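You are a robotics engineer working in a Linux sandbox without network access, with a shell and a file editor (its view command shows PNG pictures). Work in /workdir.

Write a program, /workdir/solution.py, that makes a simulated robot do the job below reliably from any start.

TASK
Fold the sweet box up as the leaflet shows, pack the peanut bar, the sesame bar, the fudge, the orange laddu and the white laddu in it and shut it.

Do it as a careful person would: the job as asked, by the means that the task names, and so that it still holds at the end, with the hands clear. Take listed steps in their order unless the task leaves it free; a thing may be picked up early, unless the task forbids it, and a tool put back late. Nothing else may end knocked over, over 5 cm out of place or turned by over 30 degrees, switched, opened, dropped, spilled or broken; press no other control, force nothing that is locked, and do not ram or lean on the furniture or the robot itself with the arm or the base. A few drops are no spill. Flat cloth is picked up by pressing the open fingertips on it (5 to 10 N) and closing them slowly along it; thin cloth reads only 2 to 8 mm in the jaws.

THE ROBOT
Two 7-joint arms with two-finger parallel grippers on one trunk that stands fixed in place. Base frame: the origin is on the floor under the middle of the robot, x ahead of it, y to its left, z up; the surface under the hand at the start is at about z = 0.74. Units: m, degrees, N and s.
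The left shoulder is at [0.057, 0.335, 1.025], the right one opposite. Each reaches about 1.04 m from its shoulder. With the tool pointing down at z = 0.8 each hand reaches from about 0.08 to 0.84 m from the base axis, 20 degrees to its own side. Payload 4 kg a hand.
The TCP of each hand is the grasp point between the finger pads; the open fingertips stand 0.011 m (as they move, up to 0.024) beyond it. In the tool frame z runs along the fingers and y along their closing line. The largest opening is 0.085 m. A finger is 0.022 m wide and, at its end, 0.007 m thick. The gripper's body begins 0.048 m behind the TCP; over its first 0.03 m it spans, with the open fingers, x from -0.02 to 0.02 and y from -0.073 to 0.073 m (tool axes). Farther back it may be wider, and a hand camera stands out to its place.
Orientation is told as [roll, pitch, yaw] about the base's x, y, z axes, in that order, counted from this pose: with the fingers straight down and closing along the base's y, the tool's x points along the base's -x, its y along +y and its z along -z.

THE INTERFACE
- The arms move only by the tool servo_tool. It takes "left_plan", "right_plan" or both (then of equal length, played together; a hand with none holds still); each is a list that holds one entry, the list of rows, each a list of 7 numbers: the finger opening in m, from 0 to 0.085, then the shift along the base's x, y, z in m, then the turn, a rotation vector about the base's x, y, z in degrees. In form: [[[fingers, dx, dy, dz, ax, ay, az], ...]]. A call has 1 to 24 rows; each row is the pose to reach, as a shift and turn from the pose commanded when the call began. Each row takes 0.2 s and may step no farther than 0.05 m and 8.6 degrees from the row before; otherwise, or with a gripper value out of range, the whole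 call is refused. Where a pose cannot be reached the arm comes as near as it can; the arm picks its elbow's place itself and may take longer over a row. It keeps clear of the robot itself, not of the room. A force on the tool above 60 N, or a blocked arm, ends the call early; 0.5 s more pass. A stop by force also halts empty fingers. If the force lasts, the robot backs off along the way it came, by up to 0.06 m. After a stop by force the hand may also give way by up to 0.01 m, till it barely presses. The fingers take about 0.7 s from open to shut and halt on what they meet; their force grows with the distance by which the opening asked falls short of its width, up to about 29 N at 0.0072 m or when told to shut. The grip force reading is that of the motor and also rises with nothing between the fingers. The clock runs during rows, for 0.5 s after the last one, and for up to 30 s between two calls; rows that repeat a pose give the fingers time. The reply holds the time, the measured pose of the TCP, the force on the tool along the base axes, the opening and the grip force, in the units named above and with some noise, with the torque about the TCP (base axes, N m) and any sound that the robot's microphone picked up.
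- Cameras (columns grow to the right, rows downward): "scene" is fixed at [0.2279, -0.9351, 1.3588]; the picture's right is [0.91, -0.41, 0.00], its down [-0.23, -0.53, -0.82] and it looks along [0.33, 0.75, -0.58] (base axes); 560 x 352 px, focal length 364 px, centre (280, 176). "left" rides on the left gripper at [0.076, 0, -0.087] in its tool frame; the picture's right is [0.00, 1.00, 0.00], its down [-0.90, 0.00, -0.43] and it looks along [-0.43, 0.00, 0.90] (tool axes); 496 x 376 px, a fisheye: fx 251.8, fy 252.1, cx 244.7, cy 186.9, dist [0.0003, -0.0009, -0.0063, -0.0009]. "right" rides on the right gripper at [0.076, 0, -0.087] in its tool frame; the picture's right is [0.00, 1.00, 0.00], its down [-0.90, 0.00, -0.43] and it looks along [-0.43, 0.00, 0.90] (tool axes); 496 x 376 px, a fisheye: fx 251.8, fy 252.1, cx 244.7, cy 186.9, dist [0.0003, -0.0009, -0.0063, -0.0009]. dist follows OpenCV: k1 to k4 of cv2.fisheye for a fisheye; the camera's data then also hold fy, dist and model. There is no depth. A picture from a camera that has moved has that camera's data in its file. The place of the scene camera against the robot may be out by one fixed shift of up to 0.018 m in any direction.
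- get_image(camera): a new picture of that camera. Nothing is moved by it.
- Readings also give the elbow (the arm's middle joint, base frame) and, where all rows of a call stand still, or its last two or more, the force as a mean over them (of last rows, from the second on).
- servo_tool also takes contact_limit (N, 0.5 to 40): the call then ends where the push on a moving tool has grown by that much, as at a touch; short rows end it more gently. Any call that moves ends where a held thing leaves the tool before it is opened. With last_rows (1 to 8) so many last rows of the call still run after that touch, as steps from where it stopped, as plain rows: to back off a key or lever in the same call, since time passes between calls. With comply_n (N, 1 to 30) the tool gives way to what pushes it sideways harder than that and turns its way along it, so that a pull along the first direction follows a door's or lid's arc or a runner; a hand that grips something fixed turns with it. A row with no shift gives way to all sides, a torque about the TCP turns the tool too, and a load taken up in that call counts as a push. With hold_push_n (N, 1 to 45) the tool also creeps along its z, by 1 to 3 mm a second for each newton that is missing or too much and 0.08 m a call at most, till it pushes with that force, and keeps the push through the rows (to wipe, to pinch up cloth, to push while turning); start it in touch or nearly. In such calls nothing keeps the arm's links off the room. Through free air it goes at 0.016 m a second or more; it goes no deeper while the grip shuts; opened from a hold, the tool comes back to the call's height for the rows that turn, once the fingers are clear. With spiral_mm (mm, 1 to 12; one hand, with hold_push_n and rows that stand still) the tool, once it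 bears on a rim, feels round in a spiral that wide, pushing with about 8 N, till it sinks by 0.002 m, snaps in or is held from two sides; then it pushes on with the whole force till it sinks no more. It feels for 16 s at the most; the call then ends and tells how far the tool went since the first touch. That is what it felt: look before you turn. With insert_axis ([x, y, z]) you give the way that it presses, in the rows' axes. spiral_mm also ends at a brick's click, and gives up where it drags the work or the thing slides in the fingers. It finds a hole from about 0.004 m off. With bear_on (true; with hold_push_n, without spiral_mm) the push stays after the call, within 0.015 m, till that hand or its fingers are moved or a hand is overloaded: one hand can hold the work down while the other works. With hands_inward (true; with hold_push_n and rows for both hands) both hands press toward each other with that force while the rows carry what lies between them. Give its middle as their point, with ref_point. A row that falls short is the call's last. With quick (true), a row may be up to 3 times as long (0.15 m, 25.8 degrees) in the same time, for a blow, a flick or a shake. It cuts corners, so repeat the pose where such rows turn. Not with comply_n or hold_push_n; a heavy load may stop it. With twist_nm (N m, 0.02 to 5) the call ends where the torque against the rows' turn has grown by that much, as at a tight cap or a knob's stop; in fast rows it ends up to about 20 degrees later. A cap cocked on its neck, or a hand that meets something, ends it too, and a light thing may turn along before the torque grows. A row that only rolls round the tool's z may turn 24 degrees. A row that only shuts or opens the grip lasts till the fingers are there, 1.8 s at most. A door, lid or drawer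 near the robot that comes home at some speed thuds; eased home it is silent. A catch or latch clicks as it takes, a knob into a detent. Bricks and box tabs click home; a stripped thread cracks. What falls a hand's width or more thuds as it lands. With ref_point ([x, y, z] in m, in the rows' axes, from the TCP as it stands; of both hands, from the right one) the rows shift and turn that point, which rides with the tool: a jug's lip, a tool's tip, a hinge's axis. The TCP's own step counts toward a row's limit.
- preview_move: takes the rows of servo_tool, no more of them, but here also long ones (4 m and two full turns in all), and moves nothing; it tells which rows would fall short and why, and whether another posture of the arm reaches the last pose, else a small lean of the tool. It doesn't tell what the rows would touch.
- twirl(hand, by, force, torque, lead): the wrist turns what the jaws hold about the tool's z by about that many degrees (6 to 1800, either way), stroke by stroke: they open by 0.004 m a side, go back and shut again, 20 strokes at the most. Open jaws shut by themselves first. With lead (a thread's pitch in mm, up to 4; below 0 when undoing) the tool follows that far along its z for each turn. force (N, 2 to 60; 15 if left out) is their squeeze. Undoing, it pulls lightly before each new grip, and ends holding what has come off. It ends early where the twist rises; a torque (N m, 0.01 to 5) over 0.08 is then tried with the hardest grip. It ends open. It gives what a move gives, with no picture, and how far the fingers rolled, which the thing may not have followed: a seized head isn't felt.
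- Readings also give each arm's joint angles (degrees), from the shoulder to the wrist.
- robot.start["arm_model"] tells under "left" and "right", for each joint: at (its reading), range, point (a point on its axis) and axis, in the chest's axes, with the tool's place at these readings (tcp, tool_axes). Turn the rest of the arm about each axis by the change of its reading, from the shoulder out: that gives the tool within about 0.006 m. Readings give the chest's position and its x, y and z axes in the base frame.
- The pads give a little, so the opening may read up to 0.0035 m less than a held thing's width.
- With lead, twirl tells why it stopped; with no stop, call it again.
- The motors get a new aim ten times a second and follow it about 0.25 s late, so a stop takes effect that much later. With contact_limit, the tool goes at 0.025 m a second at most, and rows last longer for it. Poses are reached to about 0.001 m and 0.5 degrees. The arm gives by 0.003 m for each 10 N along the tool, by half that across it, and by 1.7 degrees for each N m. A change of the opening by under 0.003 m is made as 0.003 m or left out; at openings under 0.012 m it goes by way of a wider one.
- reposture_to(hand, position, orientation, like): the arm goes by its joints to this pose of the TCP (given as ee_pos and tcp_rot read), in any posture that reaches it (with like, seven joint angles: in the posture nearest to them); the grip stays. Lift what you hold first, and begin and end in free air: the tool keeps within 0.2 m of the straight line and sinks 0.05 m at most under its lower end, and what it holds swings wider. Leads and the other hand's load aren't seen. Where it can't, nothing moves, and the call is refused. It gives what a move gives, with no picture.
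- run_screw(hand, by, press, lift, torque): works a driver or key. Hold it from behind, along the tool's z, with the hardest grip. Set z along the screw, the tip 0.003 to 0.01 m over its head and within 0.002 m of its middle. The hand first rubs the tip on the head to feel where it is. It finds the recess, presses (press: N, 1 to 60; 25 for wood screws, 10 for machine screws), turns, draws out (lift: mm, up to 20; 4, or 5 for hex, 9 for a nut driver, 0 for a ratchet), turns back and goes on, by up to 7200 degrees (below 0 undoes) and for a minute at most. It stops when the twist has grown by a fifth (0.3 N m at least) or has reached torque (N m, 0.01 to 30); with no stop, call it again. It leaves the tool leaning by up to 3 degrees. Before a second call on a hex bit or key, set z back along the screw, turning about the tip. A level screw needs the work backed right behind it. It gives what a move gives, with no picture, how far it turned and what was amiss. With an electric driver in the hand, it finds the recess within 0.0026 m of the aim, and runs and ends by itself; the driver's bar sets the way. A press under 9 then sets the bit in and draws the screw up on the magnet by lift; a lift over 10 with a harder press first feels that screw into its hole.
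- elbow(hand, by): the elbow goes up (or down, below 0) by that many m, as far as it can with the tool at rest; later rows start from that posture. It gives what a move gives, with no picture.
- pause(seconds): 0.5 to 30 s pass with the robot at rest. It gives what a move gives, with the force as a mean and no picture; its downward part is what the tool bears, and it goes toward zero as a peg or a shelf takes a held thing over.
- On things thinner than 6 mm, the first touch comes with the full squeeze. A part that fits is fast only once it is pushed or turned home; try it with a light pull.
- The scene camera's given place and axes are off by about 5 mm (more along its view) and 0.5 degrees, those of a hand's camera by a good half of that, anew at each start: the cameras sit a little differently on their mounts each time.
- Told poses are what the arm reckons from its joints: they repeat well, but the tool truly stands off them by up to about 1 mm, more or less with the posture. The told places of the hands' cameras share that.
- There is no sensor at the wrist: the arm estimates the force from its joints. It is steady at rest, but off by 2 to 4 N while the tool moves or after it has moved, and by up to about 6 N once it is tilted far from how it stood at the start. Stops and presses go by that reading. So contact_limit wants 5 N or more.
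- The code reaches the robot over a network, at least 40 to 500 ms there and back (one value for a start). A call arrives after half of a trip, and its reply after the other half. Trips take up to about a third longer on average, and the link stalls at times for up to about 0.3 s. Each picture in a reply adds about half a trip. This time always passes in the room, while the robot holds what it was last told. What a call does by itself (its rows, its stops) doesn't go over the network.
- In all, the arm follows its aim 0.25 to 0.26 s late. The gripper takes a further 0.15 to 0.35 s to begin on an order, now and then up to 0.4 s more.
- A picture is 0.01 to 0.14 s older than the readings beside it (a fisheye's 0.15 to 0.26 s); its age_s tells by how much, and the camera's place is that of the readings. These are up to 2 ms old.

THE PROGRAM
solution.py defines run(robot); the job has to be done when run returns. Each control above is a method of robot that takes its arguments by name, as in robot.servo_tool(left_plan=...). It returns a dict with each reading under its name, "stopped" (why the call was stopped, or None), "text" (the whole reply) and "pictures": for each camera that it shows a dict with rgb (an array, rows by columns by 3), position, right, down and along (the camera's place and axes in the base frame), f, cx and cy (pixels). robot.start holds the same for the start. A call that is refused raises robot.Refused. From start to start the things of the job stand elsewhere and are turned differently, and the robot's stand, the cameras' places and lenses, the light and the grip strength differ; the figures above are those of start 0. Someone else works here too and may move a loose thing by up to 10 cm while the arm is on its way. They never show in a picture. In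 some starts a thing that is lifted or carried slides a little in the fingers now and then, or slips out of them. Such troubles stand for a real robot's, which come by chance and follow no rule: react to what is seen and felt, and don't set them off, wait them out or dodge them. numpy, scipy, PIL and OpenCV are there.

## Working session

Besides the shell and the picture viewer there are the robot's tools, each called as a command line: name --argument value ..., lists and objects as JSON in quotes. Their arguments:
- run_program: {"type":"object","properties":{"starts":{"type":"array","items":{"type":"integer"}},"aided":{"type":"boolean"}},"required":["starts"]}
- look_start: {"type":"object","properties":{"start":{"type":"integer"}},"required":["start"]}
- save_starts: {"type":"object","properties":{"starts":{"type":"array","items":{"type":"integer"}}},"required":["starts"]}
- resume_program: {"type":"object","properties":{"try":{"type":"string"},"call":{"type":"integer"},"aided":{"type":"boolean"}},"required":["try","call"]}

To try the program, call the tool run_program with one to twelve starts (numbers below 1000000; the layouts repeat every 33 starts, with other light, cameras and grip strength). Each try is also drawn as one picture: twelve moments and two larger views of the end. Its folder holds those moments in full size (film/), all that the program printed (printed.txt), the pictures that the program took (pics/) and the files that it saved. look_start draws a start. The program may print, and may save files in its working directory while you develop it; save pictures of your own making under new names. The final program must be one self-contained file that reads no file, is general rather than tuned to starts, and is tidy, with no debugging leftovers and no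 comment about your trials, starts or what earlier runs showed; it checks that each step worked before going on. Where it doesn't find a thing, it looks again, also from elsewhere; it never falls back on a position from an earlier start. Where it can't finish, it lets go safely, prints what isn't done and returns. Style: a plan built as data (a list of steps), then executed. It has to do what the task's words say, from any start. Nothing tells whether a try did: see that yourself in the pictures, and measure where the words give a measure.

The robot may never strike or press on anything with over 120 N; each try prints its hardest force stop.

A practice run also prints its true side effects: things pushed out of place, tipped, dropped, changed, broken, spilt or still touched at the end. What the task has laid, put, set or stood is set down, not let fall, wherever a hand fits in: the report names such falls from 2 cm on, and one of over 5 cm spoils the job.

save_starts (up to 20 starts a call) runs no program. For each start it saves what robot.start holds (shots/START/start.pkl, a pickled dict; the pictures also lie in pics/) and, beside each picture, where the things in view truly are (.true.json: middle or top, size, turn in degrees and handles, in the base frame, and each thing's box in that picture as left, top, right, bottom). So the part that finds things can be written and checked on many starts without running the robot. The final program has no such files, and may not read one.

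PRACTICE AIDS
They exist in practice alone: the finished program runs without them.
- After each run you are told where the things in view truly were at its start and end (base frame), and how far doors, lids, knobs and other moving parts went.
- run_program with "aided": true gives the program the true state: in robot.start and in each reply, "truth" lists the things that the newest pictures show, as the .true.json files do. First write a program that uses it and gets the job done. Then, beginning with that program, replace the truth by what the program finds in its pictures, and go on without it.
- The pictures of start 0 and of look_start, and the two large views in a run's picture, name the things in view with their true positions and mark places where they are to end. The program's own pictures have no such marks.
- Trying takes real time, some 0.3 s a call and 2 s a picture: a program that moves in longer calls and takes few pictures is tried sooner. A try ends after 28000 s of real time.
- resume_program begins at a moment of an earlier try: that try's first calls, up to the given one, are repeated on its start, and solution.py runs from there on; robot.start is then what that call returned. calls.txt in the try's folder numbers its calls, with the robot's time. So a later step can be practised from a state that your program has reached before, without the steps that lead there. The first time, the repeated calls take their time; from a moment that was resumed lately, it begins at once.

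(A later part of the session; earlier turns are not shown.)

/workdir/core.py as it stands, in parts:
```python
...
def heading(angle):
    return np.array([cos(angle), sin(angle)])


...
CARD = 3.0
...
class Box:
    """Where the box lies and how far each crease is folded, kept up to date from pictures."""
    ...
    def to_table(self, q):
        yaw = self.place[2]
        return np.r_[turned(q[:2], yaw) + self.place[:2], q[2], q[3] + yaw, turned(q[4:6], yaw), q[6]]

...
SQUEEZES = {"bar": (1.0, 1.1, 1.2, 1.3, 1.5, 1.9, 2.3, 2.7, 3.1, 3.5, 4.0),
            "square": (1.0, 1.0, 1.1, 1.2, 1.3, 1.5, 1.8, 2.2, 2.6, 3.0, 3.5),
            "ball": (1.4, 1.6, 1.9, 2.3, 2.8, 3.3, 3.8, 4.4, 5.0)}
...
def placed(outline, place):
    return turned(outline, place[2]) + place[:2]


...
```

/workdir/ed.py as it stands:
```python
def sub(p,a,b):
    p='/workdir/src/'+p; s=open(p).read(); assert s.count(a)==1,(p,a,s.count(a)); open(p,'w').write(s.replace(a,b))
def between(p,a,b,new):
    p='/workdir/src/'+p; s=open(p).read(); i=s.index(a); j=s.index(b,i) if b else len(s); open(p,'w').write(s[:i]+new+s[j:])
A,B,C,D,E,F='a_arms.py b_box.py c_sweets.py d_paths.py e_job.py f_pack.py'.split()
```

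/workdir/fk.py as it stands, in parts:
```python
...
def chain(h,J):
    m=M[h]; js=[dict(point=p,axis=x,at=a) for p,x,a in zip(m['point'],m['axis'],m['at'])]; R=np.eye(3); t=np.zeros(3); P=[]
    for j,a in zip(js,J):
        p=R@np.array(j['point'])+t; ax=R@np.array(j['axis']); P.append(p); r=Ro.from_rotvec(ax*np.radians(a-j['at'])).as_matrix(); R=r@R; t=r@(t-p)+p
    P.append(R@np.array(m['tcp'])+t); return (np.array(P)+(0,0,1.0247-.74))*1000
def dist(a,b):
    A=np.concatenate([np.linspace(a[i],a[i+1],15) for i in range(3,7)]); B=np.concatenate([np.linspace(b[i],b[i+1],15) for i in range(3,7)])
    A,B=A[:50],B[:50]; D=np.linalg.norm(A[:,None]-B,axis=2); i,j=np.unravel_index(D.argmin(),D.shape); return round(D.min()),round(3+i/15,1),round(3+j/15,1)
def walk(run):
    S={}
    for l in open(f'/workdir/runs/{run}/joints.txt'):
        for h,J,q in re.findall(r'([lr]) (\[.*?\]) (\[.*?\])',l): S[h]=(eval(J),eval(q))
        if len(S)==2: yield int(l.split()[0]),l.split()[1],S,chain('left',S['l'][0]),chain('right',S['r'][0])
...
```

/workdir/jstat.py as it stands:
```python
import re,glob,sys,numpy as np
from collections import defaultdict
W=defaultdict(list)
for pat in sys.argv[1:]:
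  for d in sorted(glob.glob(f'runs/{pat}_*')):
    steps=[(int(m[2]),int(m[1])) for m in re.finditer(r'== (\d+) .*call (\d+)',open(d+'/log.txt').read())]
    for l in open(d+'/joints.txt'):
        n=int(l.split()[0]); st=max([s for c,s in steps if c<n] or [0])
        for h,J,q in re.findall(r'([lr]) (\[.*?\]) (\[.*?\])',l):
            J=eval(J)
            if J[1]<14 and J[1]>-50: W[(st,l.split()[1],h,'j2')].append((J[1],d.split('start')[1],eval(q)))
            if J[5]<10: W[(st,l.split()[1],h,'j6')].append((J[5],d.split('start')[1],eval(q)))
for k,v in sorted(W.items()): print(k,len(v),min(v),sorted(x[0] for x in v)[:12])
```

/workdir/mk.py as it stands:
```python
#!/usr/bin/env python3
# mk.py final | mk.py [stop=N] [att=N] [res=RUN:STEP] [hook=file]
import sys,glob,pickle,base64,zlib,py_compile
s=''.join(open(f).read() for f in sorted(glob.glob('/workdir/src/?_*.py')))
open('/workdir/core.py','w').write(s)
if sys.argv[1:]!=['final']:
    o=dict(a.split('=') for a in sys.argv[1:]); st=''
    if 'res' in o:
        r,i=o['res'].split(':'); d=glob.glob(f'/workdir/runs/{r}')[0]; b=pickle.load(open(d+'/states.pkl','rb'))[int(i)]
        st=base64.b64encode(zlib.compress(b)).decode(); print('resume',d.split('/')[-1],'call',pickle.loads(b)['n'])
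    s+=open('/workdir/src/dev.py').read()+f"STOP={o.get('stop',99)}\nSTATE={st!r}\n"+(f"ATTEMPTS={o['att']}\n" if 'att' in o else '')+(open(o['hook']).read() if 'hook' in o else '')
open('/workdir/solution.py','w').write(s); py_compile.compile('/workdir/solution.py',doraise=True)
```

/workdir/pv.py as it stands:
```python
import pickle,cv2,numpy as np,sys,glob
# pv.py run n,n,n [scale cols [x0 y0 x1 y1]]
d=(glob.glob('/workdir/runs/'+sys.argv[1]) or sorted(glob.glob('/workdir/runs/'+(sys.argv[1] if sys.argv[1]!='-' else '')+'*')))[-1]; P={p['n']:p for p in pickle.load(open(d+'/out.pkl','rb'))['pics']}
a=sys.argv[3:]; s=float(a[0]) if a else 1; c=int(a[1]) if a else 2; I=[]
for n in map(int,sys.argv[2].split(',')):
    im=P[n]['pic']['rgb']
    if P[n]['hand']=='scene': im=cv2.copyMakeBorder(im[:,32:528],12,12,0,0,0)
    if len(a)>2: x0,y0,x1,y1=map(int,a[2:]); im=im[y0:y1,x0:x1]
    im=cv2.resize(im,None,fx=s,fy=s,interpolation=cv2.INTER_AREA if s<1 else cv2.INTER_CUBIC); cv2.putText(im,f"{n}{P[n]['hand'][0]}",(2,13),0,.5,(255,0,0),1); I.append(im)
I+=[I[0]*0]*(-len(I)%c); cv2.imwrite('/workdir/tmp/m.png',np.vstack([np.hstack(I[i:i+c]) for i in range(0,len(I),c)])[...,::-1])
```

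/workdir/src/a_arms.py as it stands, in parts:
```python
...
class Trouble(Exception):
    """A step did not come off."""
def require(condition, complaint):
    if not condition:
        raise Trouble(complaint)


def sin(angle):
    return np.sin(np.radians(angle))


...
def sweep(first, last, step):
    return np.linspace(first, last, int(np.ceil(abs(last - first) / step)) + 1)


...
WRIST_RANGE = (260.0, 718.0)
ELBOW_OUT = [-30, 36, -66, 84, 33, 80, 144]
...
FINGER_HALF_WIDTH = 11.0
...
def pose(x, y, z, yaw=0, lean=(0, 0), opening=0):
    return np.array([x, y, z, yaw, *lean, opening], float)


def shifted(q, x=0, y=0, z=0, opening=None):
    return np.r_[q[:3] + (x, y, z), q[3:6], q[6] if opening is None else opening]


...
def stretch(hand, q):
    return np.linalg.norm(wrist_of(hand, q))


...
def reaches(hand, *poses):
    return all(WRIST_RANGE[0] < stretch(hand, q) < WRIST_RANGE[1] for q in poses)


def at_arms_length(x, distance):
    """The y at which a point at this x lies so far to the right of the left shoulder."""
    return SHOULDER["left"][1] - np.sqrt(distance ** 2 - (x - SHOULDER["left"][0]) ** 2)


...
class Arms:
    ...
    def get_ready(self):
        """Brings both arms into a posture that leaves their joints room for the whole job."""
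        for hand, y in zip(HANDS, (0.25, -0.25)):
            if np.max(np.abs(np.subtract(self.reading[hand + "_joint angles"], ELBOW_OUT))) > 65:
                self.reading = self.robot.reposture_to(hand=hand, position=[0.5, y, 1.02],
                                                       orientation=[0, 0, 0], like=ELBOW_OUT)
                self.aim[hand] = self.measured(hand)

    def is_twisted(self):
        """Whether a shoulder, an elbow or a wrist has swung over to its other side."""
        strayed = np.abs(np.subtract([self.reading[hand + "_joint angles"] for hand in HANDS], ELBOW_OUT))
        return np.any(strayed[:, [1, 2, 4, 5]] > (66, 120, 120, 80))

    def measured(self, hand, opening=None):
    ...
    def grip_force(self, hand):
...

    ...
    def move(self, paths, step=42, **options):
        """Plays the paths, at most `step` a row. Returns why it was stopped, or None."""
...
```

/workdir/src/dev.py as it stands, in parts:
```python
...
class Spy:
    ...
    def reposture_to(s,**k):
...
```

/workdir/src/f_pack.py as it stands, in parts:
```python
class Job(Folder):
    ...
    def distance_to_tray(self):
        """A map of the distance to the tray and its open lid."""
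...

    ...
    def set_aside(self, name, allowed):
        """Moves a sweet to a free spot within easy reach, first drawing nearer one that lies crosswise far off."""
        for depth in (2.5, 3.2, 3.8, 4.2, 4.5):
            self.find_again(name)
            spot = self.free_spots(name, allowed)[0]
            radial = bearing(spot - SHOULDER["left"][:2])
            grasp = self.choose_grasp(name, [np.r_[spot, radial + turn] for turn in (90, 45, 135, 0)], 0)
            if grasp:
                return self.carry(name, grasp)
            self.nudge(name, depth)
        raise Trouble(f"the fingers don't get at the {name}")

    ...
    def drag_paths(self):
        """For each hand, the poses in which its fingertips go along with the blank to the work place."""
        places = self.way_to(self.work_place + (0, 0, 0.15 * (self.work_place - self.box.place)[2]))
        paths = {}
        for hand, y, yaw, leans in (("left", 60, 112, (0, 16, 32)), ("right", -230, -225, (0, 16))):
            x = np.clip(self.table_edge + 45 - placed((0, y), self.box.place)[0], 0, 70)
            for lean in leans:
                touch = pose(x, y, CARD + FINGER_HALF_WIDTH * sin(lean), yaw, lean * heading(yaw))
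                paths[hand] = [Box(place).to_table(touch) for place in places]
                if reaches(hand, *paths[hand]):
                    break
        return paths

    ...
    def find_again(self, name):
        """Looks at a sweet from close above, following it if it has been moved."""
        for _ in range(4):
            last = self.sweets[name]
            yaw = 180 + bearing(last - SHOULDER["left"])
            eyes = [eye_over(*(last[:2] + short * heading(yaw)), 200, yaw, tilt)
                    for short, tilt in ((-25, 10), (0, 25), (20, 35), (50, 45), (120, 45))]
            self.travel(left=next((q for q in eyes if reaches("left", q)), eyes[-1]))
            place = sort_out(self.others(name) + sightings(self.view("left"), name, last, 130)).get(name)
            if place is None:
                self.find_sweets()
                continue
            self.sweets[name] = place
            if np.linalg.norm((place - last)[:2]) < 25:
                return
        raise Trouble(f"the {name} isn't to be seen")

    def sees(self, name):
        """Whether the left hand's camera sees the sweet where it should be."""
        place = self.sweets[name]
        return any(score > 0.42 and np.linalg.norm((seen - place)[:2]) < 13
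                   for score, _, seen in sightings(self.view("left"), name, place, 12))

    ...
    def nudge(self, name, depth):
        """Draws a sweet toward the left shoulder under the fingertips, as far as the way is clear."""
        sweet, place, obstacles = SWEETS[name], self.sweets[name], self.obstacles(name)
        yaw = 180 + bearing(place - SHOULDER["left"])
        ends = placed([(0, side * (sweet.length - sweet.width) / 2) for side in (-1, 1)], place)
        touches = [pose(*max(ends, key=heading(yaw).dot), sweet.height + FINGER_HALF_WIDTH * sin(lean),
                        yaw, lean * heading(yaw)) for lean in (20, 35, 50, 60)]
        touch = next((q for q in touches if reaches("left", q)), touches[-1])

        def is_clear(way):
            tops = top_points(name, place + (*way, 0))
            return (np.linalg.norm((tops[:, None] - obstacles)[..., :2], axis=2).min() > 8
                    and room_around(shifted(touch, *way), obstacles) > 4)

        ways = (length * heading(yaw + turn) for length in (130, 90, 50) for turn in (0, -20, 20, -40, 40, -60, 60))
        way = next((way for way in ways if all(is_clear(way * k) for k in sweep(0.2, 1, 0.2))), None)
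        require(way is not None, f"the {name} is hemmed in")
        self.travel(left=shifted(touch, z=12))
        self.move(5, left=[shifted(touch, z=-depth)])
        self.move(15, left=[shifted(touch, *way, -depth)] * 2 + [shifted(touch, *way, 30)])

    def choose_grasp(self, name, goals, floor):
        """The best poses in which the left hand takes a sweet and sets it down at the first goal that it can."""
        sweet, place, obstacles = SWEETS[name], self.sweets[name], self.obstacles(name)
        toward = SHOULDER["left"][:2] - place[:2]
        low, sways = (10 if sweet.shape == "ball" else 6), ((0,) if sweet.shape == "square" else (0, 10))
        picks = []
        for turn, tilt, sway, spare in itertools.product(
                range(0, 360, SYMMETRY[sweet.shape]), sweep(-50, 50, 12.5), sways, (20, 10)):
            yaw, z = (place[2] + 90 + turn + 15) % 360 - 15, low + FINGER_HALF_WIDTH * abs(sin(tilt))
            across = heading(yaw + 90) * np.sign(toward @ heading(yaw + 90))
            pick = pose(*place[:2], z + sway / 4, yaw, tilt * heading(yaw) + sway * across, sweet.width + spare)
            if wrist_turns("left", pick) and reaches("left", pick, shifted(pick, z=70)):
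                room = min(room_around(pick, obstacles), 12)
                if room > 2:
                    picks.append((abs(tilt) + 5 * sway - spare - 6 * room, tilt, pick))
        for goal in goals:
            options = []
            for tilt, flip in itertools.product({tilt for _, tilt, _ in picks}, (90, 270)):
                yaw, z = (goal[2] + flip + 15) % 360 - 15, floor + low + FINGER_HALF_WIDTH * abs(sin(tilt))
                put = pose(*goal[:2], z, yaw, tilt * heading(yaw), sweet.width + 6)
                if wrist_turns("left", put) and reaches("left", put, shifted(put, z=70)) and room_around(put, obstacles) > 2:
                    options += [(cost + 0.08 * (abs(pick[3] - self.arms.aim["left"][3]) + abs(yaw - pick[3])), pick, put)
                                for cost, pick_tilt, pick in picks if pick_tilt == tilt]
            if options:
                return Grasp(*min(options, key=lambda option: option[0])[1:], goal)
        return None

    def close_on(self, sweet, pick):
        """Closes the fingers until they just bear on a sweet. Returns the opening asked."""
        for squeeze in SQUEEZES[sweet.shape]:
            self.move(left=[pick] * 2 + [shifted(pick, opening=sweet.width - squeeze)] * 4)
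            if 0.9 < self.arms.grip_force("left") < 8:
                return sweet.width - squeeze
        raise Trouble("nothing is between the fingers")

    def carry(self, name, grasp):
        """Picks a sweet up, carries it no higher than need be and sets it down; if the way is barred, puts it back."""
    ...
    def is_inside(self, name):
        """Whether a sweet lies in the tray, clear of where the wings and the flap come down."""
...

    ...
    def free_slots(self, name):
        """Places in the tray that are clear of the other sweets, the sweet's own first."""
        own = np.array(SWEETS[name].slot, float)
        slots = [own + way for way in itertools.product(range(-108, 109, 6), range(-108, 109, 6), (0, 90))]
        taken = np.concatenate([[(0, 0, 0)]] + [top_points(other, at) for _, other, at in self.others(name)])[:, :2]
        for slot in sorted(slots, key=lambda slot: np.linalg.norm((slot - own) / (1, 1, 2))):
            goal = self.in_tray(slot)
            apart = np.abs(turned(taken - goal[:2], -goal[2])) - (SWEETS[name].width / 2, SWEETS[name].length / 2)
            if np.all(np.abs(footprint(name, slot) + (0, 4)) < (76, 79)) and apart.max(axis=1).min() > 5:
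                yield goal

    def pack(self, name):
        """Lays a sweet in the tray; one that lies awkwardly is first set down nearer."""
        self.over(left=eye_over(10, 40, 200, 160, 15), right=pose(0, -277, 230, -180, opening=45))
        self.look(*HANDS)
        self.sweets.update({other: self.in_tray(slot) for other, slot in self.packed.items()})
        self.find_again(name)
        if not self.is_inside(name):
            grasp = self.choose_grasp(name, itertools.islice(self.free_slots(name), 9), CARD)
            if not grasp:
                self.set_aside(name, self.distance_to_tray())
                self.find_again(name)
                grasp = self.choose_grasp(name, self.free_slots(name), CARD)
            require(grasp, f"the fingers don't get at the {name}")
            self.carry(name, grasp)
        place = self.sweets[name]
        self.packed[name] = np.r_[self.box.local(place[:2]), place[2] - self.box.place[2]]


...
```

```bash
cd /workdir; ./lg 69 -q | grep -v "left the tool" | cut -c1-170
```

```text
03/12:40
## 069_start8
[23]== DONE t 548
## 069_start1
[0]!J 3 right -48 54 -50 80 43 66 172
[3]!J 34 left 25 53 -22 95 -1 4 34
[23]== DONE t 670
## 069_start4
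[0]!! reposture [-28.1, 34.3, -65.5, 84.8, 31.4, 81.1, 141.5] None
[5]!! reposture [-28.1, 34.2, -65.3, 84.8, 31.1, 80.8, 141.4] None
[5]!! reposture [-28.0, 34.2, -65.2, 84.6, 31.1, 81.2, 141.7] None
[23]== DONE t 616
## 069_start9
[23]== DONE t 541
## 069_start3
[23]== DONE t 526
## 069_start12
[5]!! 43 left hand out of reach, approached as far as the arm can: row 12 (row 12: the arm would meet the other arm; short by 0.011 m and 0.0 degrees)
[5]XX 43 fold the far side up: a move was stopped: out of reach
[5]!J 45 right 11 74 -39 1 38 113 -100
[17]!J 241 right 34 56 -15 44 48 114 -40
[22]XX 306 pack the white laddu: the white laddu has been moved
[23]== DONE t 562
## 069_start10
[23]== DONE t 572
## 069_start6
[3]!J 44 left 22 52 -23 100 1 1 33
[18]!! 279 stopped in row 3 (left hand): the force on the tool changed by as much as was asked; the commanded pose now lies on the row's line, as far along as the tool go
[18]XX 281 pack the peanut bar: the peanut bar hasn't arrived
[22]XX 351 pack the white laddu: the fingers don't get at the white laddu
[22]XX 373 pack the white laddu: the fingers don't get at the white laddu
[22]XX 395 pack the white laddu: the fingers don't get at the white laddu
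[22]XX 418 pack the white laddu: the fingers don't get at the white laddu
[22]XX FAILED
```

```bash
cd /workdir && ./st 069_start6 18 | cut -c1-190; ./st 069_start6 22 | cut -c1-150 | head -16
```

```text
== 18 pack the peanut bar (call 267, t 467)
268 pack:2 L-34,57,85 R0,-277,230 *box-2,2,1
V270 0.80 at [ 520. -157.1 -0.4] err [ 0.3 -0.2 -0.3]
271 find_again:7 L226,288,90 *bw27
S272 peanut 0.92 e[-2, 0]
273 carry:4 L256,279,47
A274 0.94 [ 0. -1.]
275 carry:6 L256,279,10
276 close_on:3 L256,279,11 w40.8 g2
277 carry:11 L31,-36,75
!! 277 stopped in row 18 (left hand): the held thing left the tool; the commanded pose is now the measured one
278 carry:11 L30,-35,41 R1,-279,230
279 carry:14 L31,-36,24
!! 279 stopped in row 3 (left hand): the force on the tool changed by as much as was asked; the commanded pose now lies on the row's line, as far alon
280 carry:17 L30,-36,89
A281
XX 281 pack the peanut bar: the peanut bar hasn't arrived
283 let_go:9 L29,-18,167 R1,-280,311
284 find_box:5 L-69,130,169 R-42,-170,173
V286 0.89 at [ 519.4 -156.4 0. ] err [-0.6 0.4 0. ] f=47/46
V286 0.89 at [ 519.4 -156.4 0. ] err [-0.6 0.4 0. ]
287 pack:2 L-36,57,85 R0,-277,230
V289 0.81 at [ 519.7 -156.7 -0.3] err [-0. 0.2 -0.2]
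290 find_again:7 L6,-12,89
S291 peanut 0.88 e[-1, 1]
292 find_again:7 L25,9,89
S293 peanut 0.89 e[-1, -0]
== 22 pack the white laddu (call 334, t 602)
335 pack:2 L-36,57,85 R0,-277,230
V337 0.82 at [ 519.6 -156.4 -0.2] err [-0.1 0.5 -0.2]
338 find_again:7 L157,173,90
S339 white 0.98 e[-2, 1]
340 find_again:7 L157,173,89
S341 white 0.98 e[-2, 1]
342 carry:4 L186,159,47
A343 0.93 [0 0]
344 carry:6 L186,159,12
345 close_on:3 L187,159,12 w40.8 g2 fl(3 0 1)
346 carry:11 L153,175,42
347 carry:14 L152,175,12
348 carry:17 L152,175,90
A349 0.95 [-1.  1.]
350 find_again:7 L123,190,89
```

```bash
cd /workdir && grep -n -E "^==" runs/069_start4/log.txt | sed -n 4,7p; awk '$1>=18 && $1<=50' runs/069_start4/joints.txt | grep " r \[" | sed -E 's/ l \[[^]]*\] \[[^]]*\]//' | cut -c1-120; echo;  awk '$1>=18 && $1<=52' runs/069_start12/joints.txt | grep " r \[" | sed -E 's/ l \[[^]]*\] \[[^]]*\]//' | cut -c1-120
```

```text
15:== 3 lay the blank straight (call 19, t 41)
31:== 4 fold the near side up (call 34, t 63)
45:== 5 fold the far side up (call 49, t 85)
74:== 6 turn the near front ear in (call 82, t 151)
20 lay_straight r [29, 44, 41, 88, -32, 60, -46] [582, -282, 90, -246, 0, 0]
23 lay_straight r [26, 51, 36, 91, -37, 51, -42] [580, -283, 10, -246, 0, 0]
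24 lay_straight r [26, 52, 36, 91, -38, 50, -42] [581, -283, 2, -246, 0, 0]
25 lay_straight r [6, 52, 29, 86, -31, 50, -7] [595, -424, 3, -222, 0, -1]
26 lay_straight r [11, 43, 35, 87, -27, 59, -14] [578, -415, 90, -225, 0, 0]
29 lay_straight r [10, 50, 31, 89, -32, 50, -14] [584, -407, 11, -227, 0, 0]
30 lay_straight r [9, 51, 31, 89, -32, 49, -13] [584, -407, 2, -227, 0, 0]
31 lay_straight r [8, 50, 30, 91, -32, 47, -9] [580, -416, 2, -225, -1, 0]
32 lay_straight r [10, 43, 33, 87, -26, 58, -14] [578, -415, 90, -225, 0, 0]
35 hold r [50, 38, 46, 113, -40, 42, -71] [467, -199, 73, -270, -4, 0]
40 fold_up r [83, 68, 59, 117, -40, 24, -106] [465, -198, -8, -277, -24, 29]
41 fold_up r [42, 45, 41, 102, -39, 48, -72] [507, -198, 30, -270, 0, 0]
44 fold_up r [38, 50, 40, 93, -38, 53, -72] [548, -200, 25, -268, 1, 0]
45 fold_up r [37, 51, 39, 92, -39, 52, -72] [554, -200, 14, -268, 1, 0]
46 fold_up r [60, 46, 51, 112, -36, 33, -82] [498, -202, 40, -269, -11, 12]
47 fold_up r [64, 42, 56, 110, -31, 39, -84] [498, -201, 86, -269, -11, 12]

19 lay_straight r [11, 51, 26, 66, -22, 67, -15] [666, -343, 90, -210, 0, 0]
22 lay_straight r [10, 57, 24, 70, -23, 58, -14] [666, -343, 10, -210, 0, 0]
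23 lay_straight r [10, 58, 23, 70, -24, 57, -14] [666, -343, 2, -210, 0, 0]
24 lay_straight r [5, 48, 26, 94, -30, 44, -12] [564, -420, 2, -227, -1, 0]
25 lay_straight r [8, 42, 30, 87, -24, 57, -17] [578, -415, 91, -225, 0, 0]
28 hold r [47, 36, 40, 113, -35, 40, -75] [466, -197, 73, -270, -4, 0]
33 fold_up r [82, 66, 57, 117, -36, 22, -110] [463, -196, -8, -277, -24, 29]
34 fold_up r [40, 44, 37, 103, -36, 46, -75] [505, -196, 30, -270, 0, 0]
37 fold_up r [36, 48, 36, 94, -35, 51, -74] [547, -199, 25, -267, 1, 0]
38 fold_up r [35, 50, 35, 92, -35, 50, -74] [553, -199, 14, -267, 1, 0]
39 fold_up r [58, 44, 46, 112, -30, 31, -86] [496, -202, 40, -268, -12, 12]
40 fold_up r [62, 40, 52, 110, -26, 38, -88] [496, -202, 86, -269, -12, 12]
43 prise r [15, 67, 17, 32, -16, 91, -94] [700, -193, 89, -267, 8, 0]
45 let_go r [11, 74, -39, 1, 38, 113, -100] [709, -193, 169, -267, 8, 0]
46 find_box r [-54, 32, -70, 120, 64, 36, -56] [518, -353, 170, -180, -25, 0]
49 prise r [3, 70, -39, 31, 34, 92, -109] [698, -192, 87, -267, 8, 0]
```

```bash
cd /workdir && cat > sw.py <<'E'
import sys,glob,re,numpy as np
from fk import *
def swivel(P,h):
    s,e,w=P[1],P[3],P[5]; u=(w-s)/np.linalg.norm(w-s); v=(e-s)-((e-s)@u)*u; up=np.array([0,0,1.])-u[2]*u; up/=np.linalg.norm(up); left=np.cross(up,u)
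    return round(np.degrees(np.arctan2(v@left*(1 if h=='l' else -1),v@up)))
if __name__=='__main__':
  for pat in sys.argv[1:]:
    for d in sorted(glob.glob(f'runs/{pat}_*')):
        steps=[(int(m[2]),int(m[1])) for m in re.finditer(r'== (\d+) .*call (\d+)',open(d+'/log.txt').read())]; L={};R={};D={}
        for n,f,S,a,b in walk(d[5:]):
            st=max([s for c,s in steps if c<n] or [0]); L[st]=swivel(a,'l'); R[st]=swivel(b,'r'); D[st]=min(D.get(st,999),dist(a,b)[0])
        ks=(0,1,3,4,5,8,9,13,15,17,23)
        print(d[5:],'L',*[L.get(k,'-') for k in ks],'| R',*[R.get(k,'-') for k in ks],'|',{k:v for k,v in D.items() if v<125})
E
python3 sw.py 064 068 069
```

```text
064_start11 L -4 -7 4 30 30 32 -13 4 6 20 - | R 8 -3 10 -10 -8 -1 34 -4 6 2 - | {9: 93}
064_start13 L -6 -7 0 27 26 25 -18 - - - - | R 8 -3 3 -10 -5 2 49 - - - - | {5: 124, 9: 79}
064_start25 L 19 13 26 48 49 50 4 15 17 27 - | R -1 -1 -8 -20 -19 -11 33 -6 5 1 - | {5: 118, 9: 92}
064_start28 L 8 5 22 45 46 51 0 10 11 26 - | R -8 2 -11 -24 -19 -11 25 -6 4 0 - | {5: 107, 9: 100}
064_start3 L 8 3 21 44 43 46 -11 - - - - | R 7 -3 3 -11 -8 -1 45 - - - - | {9: 96}
064_start8 L -5 -7 10 35 35 37 -9 8 10 24 - | R 35 -16 24 -8 -3 4 38 -3 5 2 - | {9: 81}
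068_start0 L 34 25 44 63 62 70 20 19 20 47 4 | R 2 -2 -4 -16 -13 -5 32 -4 6 2 -2 | {5: 114, 9: 105}
068_start16 L -4 -7 6 33 32 34 -11 5 7 35 -21 | R 23 -8 11 -8 -2 5 45 1 11 5 -3 | {9: 98}
068_start2 L 20 13 33 55 53 60 9 14 17 44 -3 | R -4 2 -4 -16 -12 -4 34 -4 6 2 -3 | {5: 103, 9: 111}
068_start20 L -1 -4 9 36 36 40 -9 2 4 33 -20 | R 10 -5 5 -12 -9 -2 35 -3 9 4 -1 | {9: 103}
068_start3 L 8 3 21 44 43 46 -2 9 11 39 - | R 7 -4 3 -11 -8 -1 37 -3 6 2 - | {9: 108}
068_start8 L -5 -7 11 36 58 - - - - - - | R 35 -16 -66 -83 -44 - - - - - - | {5: 106}
069_start1 L -1 -4 5 32 32 32 -12 4 6 34 -17 | R 9 6 1 -12 -10 -3 36 -3 6 2 -3 | {9: 103}
069_start10 L 0 -4 9 36 35 40 -9 2 4 32 -17 | R 16 11 10 -11 -7 -1 37 -1 11 6 0 | {9: 109}
069_start12 L 11 6 23 46 48 51 4 15 17 45 -7 | R -13 -6 -20 -31 37 40 78 24 39 20 0 | {9: 108}
069_start3 L 8 3 21 44 43 46 -2 8 10 39 -14 | R 7 4 1 -13 -8 -1 39 -2 7 4 -3 | {9: 102}
069_start4 L 19 13 32 53 47 50 3 14 15 44 -7 | R -17 -9 -22 -35 -4 1 40 -2 7 2 -5 | {9: 109}
069_start6 L 0 -4 8 35 34 37 -10 6 7 35 - | R 10 6 3 -11 -8 -1 37 -2 7 2 - | {9: 100}
069_start8 L -5 -7 12 34 34 35 -8 9 10 36 -16 | R 35 19 22 -6 1 6 44 0 12 8 0 | {9: 102}
069_start9 L 15 8 24 49 47 54 3 8 9 38 -5 | R 2 1 0 -14 -11 -3 34 -3 8 4 -1 | {9: 109}
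```

```bash
cd /workdir && python3 - <<'E'
from sw import *
import pickle
for s in (0,1,2,3,4,6,8,9,10,12,16,20,25,28):
    S=pickle.load(open(f'shots/{s}/start.pkl','rb'))
    print(s,[ (swivel(chain(h,S[h+'_joint angles']),h[0]),np.round(S[h+'_joint angles']).astype(int).tolist()) for h in ('left','right')])
print([swivel(chain(h,[-28.1,34.2,-65.3,84.8,31.1,80.8,141.4]),h[0]) for h in ('left','right')])
for r in ('069_start4','069_start8','069_start12'):
    print(r,[(n,swivel(b,'r'),S['r'][1][:4]) for n,f,S,a,b in walk(r) if n<13])
E
grep -E "reposture" runs/069_start4/calls.txt; grep -B1 -E "reposture" runs/069_start4/calls.txt
```

```text
0 [(59, [-32, 51, -79, 79, 49, 88, 137]), (29, [-13, 32, -51, 81, 25, 79, 142])]
1 [(14, [-1, 18, -37, 86, 11, 80, 144]), (30, [-20, 30, -55, 83, 25, 80, 144])]
2 [(-19, [24, 24, 41, 84, -16, 78, -162]), (24, [1, 33, -38, 74, 20, 79, 142])]
3 [(29, [-10, 34, -49, 82, 26, 76, 139]), (35, [-24, 34, -61, 88, 30, 76, 139])]
4 [(-17, [16, 22, 39, 92, -15, 72, -154]), (8, [23, 24, -16, 76, 6, 81, 141])]
6 [(21, [-1, 29, -36, 74, 17, 82, 146]), (29, [-31, 22, -72, 89, 21, 85, 138])]
8 [(18, [6, 32, -29, 76, 16, 76, 145]), (48, [-42, 37, -84, 89, 36, 87, 137])]
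9 [(34, [-43, 26, -72, 87, 25, 85, 150]), (27, [-11, 32, -47, 82, 24, 76, 142])]
10 [(19, [-9, 26, -38, 83, 16, 76, 150]), (47, [-37, 37, -80, 88, 37, 85, 136])]
12 [(33, [-39, 28, -69, 90, 26, 80, 148]), (13, [12, 21, -27, 78, 10, 83, 142])]
16 [(13, [2, 18, -33, 86, 10, 79, 144]), (41, [-36, 39, -64, 85, 35, 78, 150])]
20 [(22, [3, 35, -35, 78, 20, 73, 141]), (40, [-37, 39, -64, 86, 35, 77, 151])]
25 [(39, [-37, 32, -70, 81, 30, 87, 149]), (17, [-1, 20, -40, 81, 13, 84, 141])]
28 [(-26, [24, 26, 54, 77, -21, 87, -152]), (16, [5, 23, -35, 85, 13, 77, 139])]
[38, 38]
069_start4 [(4, 11, [587, -280, 90, 0]), (7, -2, [587, -279, 210, -90]), (10, -17, [587, -279, 80, -180])]
069_start8 [(3, 60, [681, -496, 90, 0]), (6, 49, [681, -497, 210, -90]), (9, 35, [681, -497, 80, -180]), (12, 19, [463, -300, 224, -180])]
069_start12 [(3, 18, [662, -335, 89, 0]), (6, 3, [663, -334, 211, -90]), (9, -13, [663, -334, 80, -180]), (12, -6, [463, -300, 223, -180])]
1 15.6 s reposture_to
53 95.9 s reposture_to
54 108.4 s reposture_to
1 15.6 s reposture_to
--
52 90.9 s servo_tool
53 95.9 s reposture_to
54 108.4 s reposture_to
```

```bash
cd /workdir && python3 - <<'E'
import glob,re
from collections import Counter
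C=Counter()
for d in sorted(glob.glob('runs/0[56]*')):
    try: L=open(d+'/log.txt').read().split('\n')
    except: continue
    if int(d[5:8])<55: continue
    step='';g=None
    for i,l in enumerate(L):
        if l.startswith('=='): step=' '.join(l.split()[3:5])
        if 'close_on' in l and 'carry' in ''.join(L[i+1:i+2]):
            m=re.search(r'w([\d.]+) g(\d+)',l); ev=[]
            for k in range(i+1,i+9):
                if k>=len(L) or L[k].startswith((' A','==')): break
                if L[k].startswith('!!'): ev.append(L[k-1].split()[1]+' '+L[k-1].split()[3]+' r'+L[k].split()[5]+(' LEFT' if 'left the tool' in L[k] else ' touch'))
            res=L[k][:11] if k<len(L) else ''
            ok=len(res.split())>1
            C[(step.split()[-1],min(int(m[2]),5),bool(ev),ok)]+=1
            if ev or not ok: print(d[5:],step,m[0],ev,res)
for k in sorted(C): print(k,C[k],end='; ')
E
```

```text
062_start0 the sesame w38.0 g0 []  A269
064_start11 the peanut w40.5 g4 ['carry:14 L30,-36,14 r3 LEFT']  A246 0.93 
064_start25 the peanut w40.4 g3 ['carry:14 L30,-36,12 r3 LEFT']  A310 0.86 
064_start25 the fudge w43.6 g1 ['carry:14 L0,36,30 r3 touch']  A350 0.89 
064_start28 the sesame w40.0 g6 ['carry:11 L265,305,51 r4 LEFT']  A280
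064_start28 the sesame w40.4 g4 ['carry:14 L-30,-36,11 r3 LEFT']  A305 0.89 
064_start8 the peanut w39.9 g1 []  A253
064_start8 the sesame w40.3 g3 ['carry:11 L26,24,78 r6 LEFT', 'carry:14 L-30,-36,25 r3 touch']  A292 0.89 
068_start16 the peanut w40.9 g4 ['carry:14 L28,-36,10 r3 LEFT']  A260 0.93 
068_start20 the sesame w40.7 g5 ['carry:14 L-32,-37,10 r3 LEFT']  A295 0.90 
069_start12 the peanut w40.3 g3 ['carry:14 L31,-35,12 r3 LEFT']  A259 0.89 
069_start6 the peanut w40.8 g2 ['carry:11 L31,-36,75 r18 LEFT', 'carry:14 L31,-36,24 r3 touch']  A281
('fudge', 1, False, True) 15; ('fudge', 1, True, True) 1; ('fudge', 2, False, True) 2; ('orange', 1, False, True) 9; ('orange', 2, False, True) 10; ('peanut', 1, False, False) 1; ('peanut', 1, False, True) 8; ('peanut', 2, False, True) 6; ('peanut', 2, True, False) 1; ('peanut', 3, True, True) 2; ('peanut', 4, True, True) 2; ('peanut', 5, False, True) 2; ('sesame', 0, False, False) 1; ('sesame', 1, False, True) 7; ('sesame', 2, False, True) 7; ('sesame', 3, False, True) 1; ('sesame', 3, True, True) 1; ('sesame', 4, False, True) 1; ('sesame', 4, True, True) 1; ('sesame', 5, True, False) 1; ('sesame', 5, True, True) 1; ('white', 1, False, True) 6; ('white', 2, False, True) 11; ('white', 3, False, True) 5; ('work', 1, False, True) 11; ('work', 2, False, True) 7; ('work', 3, False, True) 3; 
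```

```bash
cd /workdir && python3 - <<'E'
import glob,re,numpy as np,pickle
from core import *
for d in sorted(glob.glob('runs/06[4-9]*')):
    L=open(d+'/log.txt').read().split('\n'); J={int(l.split()[0]):l for l in open(d+'/joints.txt')}; step=''
    for i,l in enumerate(L):
        if l.startswith('=='): step=' '.join(l.split()[4:5])
        if 'close_on' in l and 'carry' in ''.join(L[i+1:i+2]):
            n=int(l.split()[0]); q=eval(re.findall(r'l (\[.*?\]) (\[.*?\])',J[n])[0][1]); t=np.array(q[4:6])@heading(q[3]); s=np.array(q[4:6])@heading(q[3]+90)
            m=re.search(r'w([\d.]+) g(\d+)',l); k=1
            while 'close_on' in L[i-k] or L[i-k].startswith('!!'): k+=1
            if (abs(t)>3 or abs(s)>3 or float(m[1])>39.95) and step in('peanut','sesame'): print(d[5:],step,m[0],'tries',k,'tilt',round(t),'sway',round(s),'z',q[2])
E
./st 069_start6 18 276 280 >/dev/null; python3 pv.py 069_start6 274,281 1 2
```

```text
064_start11 peanut w40.5 g4 tries 1 tilt 25 sway 11 z 13
064_start25 peanut w40.4 g3 tries 1 tilt 12 sway 11 z 11
064_start25 sesame w40.4 g3 tries 3 tilt 13 sway 9 z 11
064_start28 peanut w39.6 g1 tries 2 tilt 12 sway 0 z 9
064_start28 sesame w40.0 g6 tries 1 tilt 0 sway -9 z 10
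064_start28 sesame w40.4 g4 tries 1 tilt 0 sway 10 z 10
064_start8 peanut w39.9 g1 tries 1 tilt 13 sway 0 z 8
064_start8 peanut w39.5 g1 tries 1 tilt 12 sway 0 z 8
064_start8 sesame w40.3 g3 tries 1 tilt 25 sway -10 z 14
068_start0 peanut w39.6 g1 tries 1 tilt 13 sway 0 z 8
068_start16 peanut w40.9 g4 tries 1 tilt 24 sway 9 z 10
068_start2 peanut w39.6 g1 tries 1 tilt 13 sway 0 z 9
068_start20 peanut w39.6 g2 tries 1 tilt 13 sway 0 z 7
068_start20 sesame w40.7 g5 tries 1 tilt 25 sway 10 z 9
069_start1 peanut w39.5 g1 tries 2 tilt 12 sway 0 z 8
069_start10 peanut w39.6 g2 tries 1 tilt 12 sway 0 z 7
069_start12 peanut w40.3 g3 tries 1 tilt 13 sway 10 z 10
069_start3 peanut w39.7 g2 tries 2 tilt 13 sway 0 z 8
069_start4 peanut w39.6 g2 tries 1 tilt 12 sway 0 z 7
069_start6 peanut w40.8 g2 tries 1 tilt 12 sway 10 z 11
069_start6 sesame w40.0 g2 tries 1 tilt -1 sway -1 z 6
069_start8 peanut w39.5 g1 tries 2 tilt 13 sway 0 z 9
069_start8 sesame w39.5 g1 tries 2 tilt 37 sway 0 z 12
069_start9 peanut w39.1 g2 tries 2 tilt 12 sway 0 z 9
```

View /workdir/tmp/m.png

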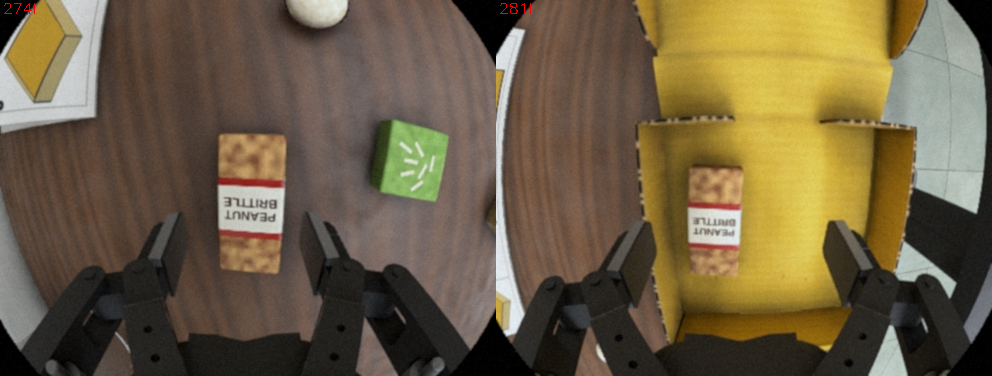

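```bash
cd /workdir; python3 - <<'E'
from ed import *
between(A,'            if np.max(np.abs(np.subtract(self.reading[hand','    def is_twisted','''            self.reading = self.robot.reposture_to(hand=hand, position=[0.5, y, 1.02], orientation=[0, 0, 0],
                                                   like=ELBOW_OUT)
            self.aim[hand] = self.measured(hand)

''')
between(F,'        for hand, y, yaw, leans in','        return paths','''        for hand, y, yaw, most_lean in (("left", 60, 112, 32), ("right", -230, -225, 16)):
            x = np.clip(self.table_edge + 45 - placed((0, y), self.box.place)[0], 0, 70)
            touches = [pose(x, y, CARD + FINGER_HALF_WIDTH * sin(lean), yaw, lean * heading(yaw))
                       for lean in sweep(0, most_lean, 1)]
            paths[hand] = [first_in_reach(hand, [Box(place).to_table(q) for q in touches]) for place in places]
''')
sub(A,'def at_arms_length','''def first_in_reach(hand, poses):
    """The first of the poses that the hand reaches with ease, or else the last."""
    return next((q for q in poses if stretch(hand, q) < WRIST_RANGE[1] - 10), poses[-1])


def at_arms_length''')
sub(F,'next((q for q in eyes if reaches("left", q)), eyes[-1])','first_in_reach("left", eyes)')
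sub(F,'next((q for q in touches if reaches("left", q)), touches[-1])','first_in_reach("left", touches)')
sub(F,'''        """The best poses in which the left hand takes a sweet and sets it down at the first goal that it can."""
''','''        """The best poses in which the left hand takes a sweet and sets it down at the first goal that it can.

        A hand that sways across its jaws reaches farther, but holds too loosely for a lift into the tray.
        """
''')
sub(F,'''        low, sways = (10 if sweet.shape == "ball" else 6), ((0,) if sweet.shape == "square" else (0, 10))
''','''        low = 10 if sweet.shape == "ball" else 6
        sways = (0,) if floor or sweet.shape == "square" else (0, 10)
''')
between(F,'        for squeeze in SQUEEZES[sweet.shape]:','        raise Trouble("nothing is between','''        sway = abs(pick[4:6] @ heading(pick[3] + 90))
        for squeeze in SQUEEZES[sweet.shape]:
            opening = sweet.width - squeeze - sway / 25
            self.move(left=[pick] * 2 + [shifted(pick, opening=opening)] * 4)
            if 0.9 < self.arms.grip_force("left") < 8 + sway / 3:
                return opening
''')
between(F,'        self.find_again(name)\n        if not self.is_inside(name):','        place = self.sweets[name]\n        self.packed','''        last = self.sweets[name]
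        self.find_again(name)
        if not self.is_inside(name) or np.linalg.norm((self.sweets[name] - last)[:2]) > 8:
            grasp = self.choose_grasp(name, itertools.islice(self.free_slots(name), 9), CARD)
            if not grasp and not self.is_inside(name):
                self.set_aside(name, self.distance_to_tray())
                self.find_again(name)
                grasp = self.choose_grasp(name, self.free_slots(name), CARD)
                require(grasp, f"the fingers don't get at the {name}")
            if grasp:
                self.carry(name, grasp)
''')
sub(F,'"""Lays a sweet in the tray; one that lies awkwardly is first set down nearer."""','''"""Lays a sweet in the tray, anew if it has fallen in; one that lies awkwardly is first set down nearer."""''')
sub(F,'range(-108, 109, 6), (0, 90))','range(-108, 109, 6), (0, 45, -45, 90))')
sub(F,'(slot - own) / (1, 1, 2)','(slot - own) / (1, 1, 1.5)')
E
./mk.py; cat t_gr.py | head -30; python3 t_gr.py 2>&1 | tail -40 | cut -c1-200
```

```text
import json,glob,pickle,time
from core import *
def things(s):
    T={}
    for f in glob.glob(f'shots/{s}/pics/*.true.json'):
        for t in json.load(open(f))['things']: T[t['name']]=t
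    return T
for s in range(33):
    T=things(s)
    for n in SWEETS:
        p=np.r_[np.array(T[n]['centre'][:2])*1000,T[n]['yaw']]; a=p[:2]-SHOULDER['left'][:2]; r=np.linalg.norm(a); b=p[:2]-SHOULDER['right'][:2]
        if r>770: print(s,n,p,round(r),'off',round(wrap(p[2]+90-np.degrees(np.arctan2(a[1],a[0])),SYMMETRY[SWEETS[n].shape])),'R',round(np.linalg.norm(b)))
3 fudge [813. -26.  92.] 833 off 27 R 812
5 white laddu [846.  70.  83.] 828 off -4 R 882
8 sesame bar [851. 179. -44.] 805 off 57 R 941
11 peanut bar [835.  95.  15.] 810 off -58 R 884
16 peanut bar [ 792.  -13. -168.] 808 off -53 R 798
20 sesame bar [807. -12.  16.] 822 off -49 R 812
25 sesame bar [796.  85. 179.] 776 off -73 R 845
25 fudge [968.  68. -98.] 945 off 8 R 991
26 sesame bar [768.  13. -95.] 776 off 19 R 787
27 sesame bar [775.  -5. 148.] 790 off 83 R 785
27 white laddu [826. 159. -86.] 785 off 2 R 909
28 sesame bar [894. 159. -14.] 851 off 88 R 967
29 fudge [844. 193. -98.] 796 off 2 R 942
30 sesame bar [848. 177. 112.] 803 off 33 R 937
31 orange laddu [810.  63.  83.] 796 off -2 R 847
```

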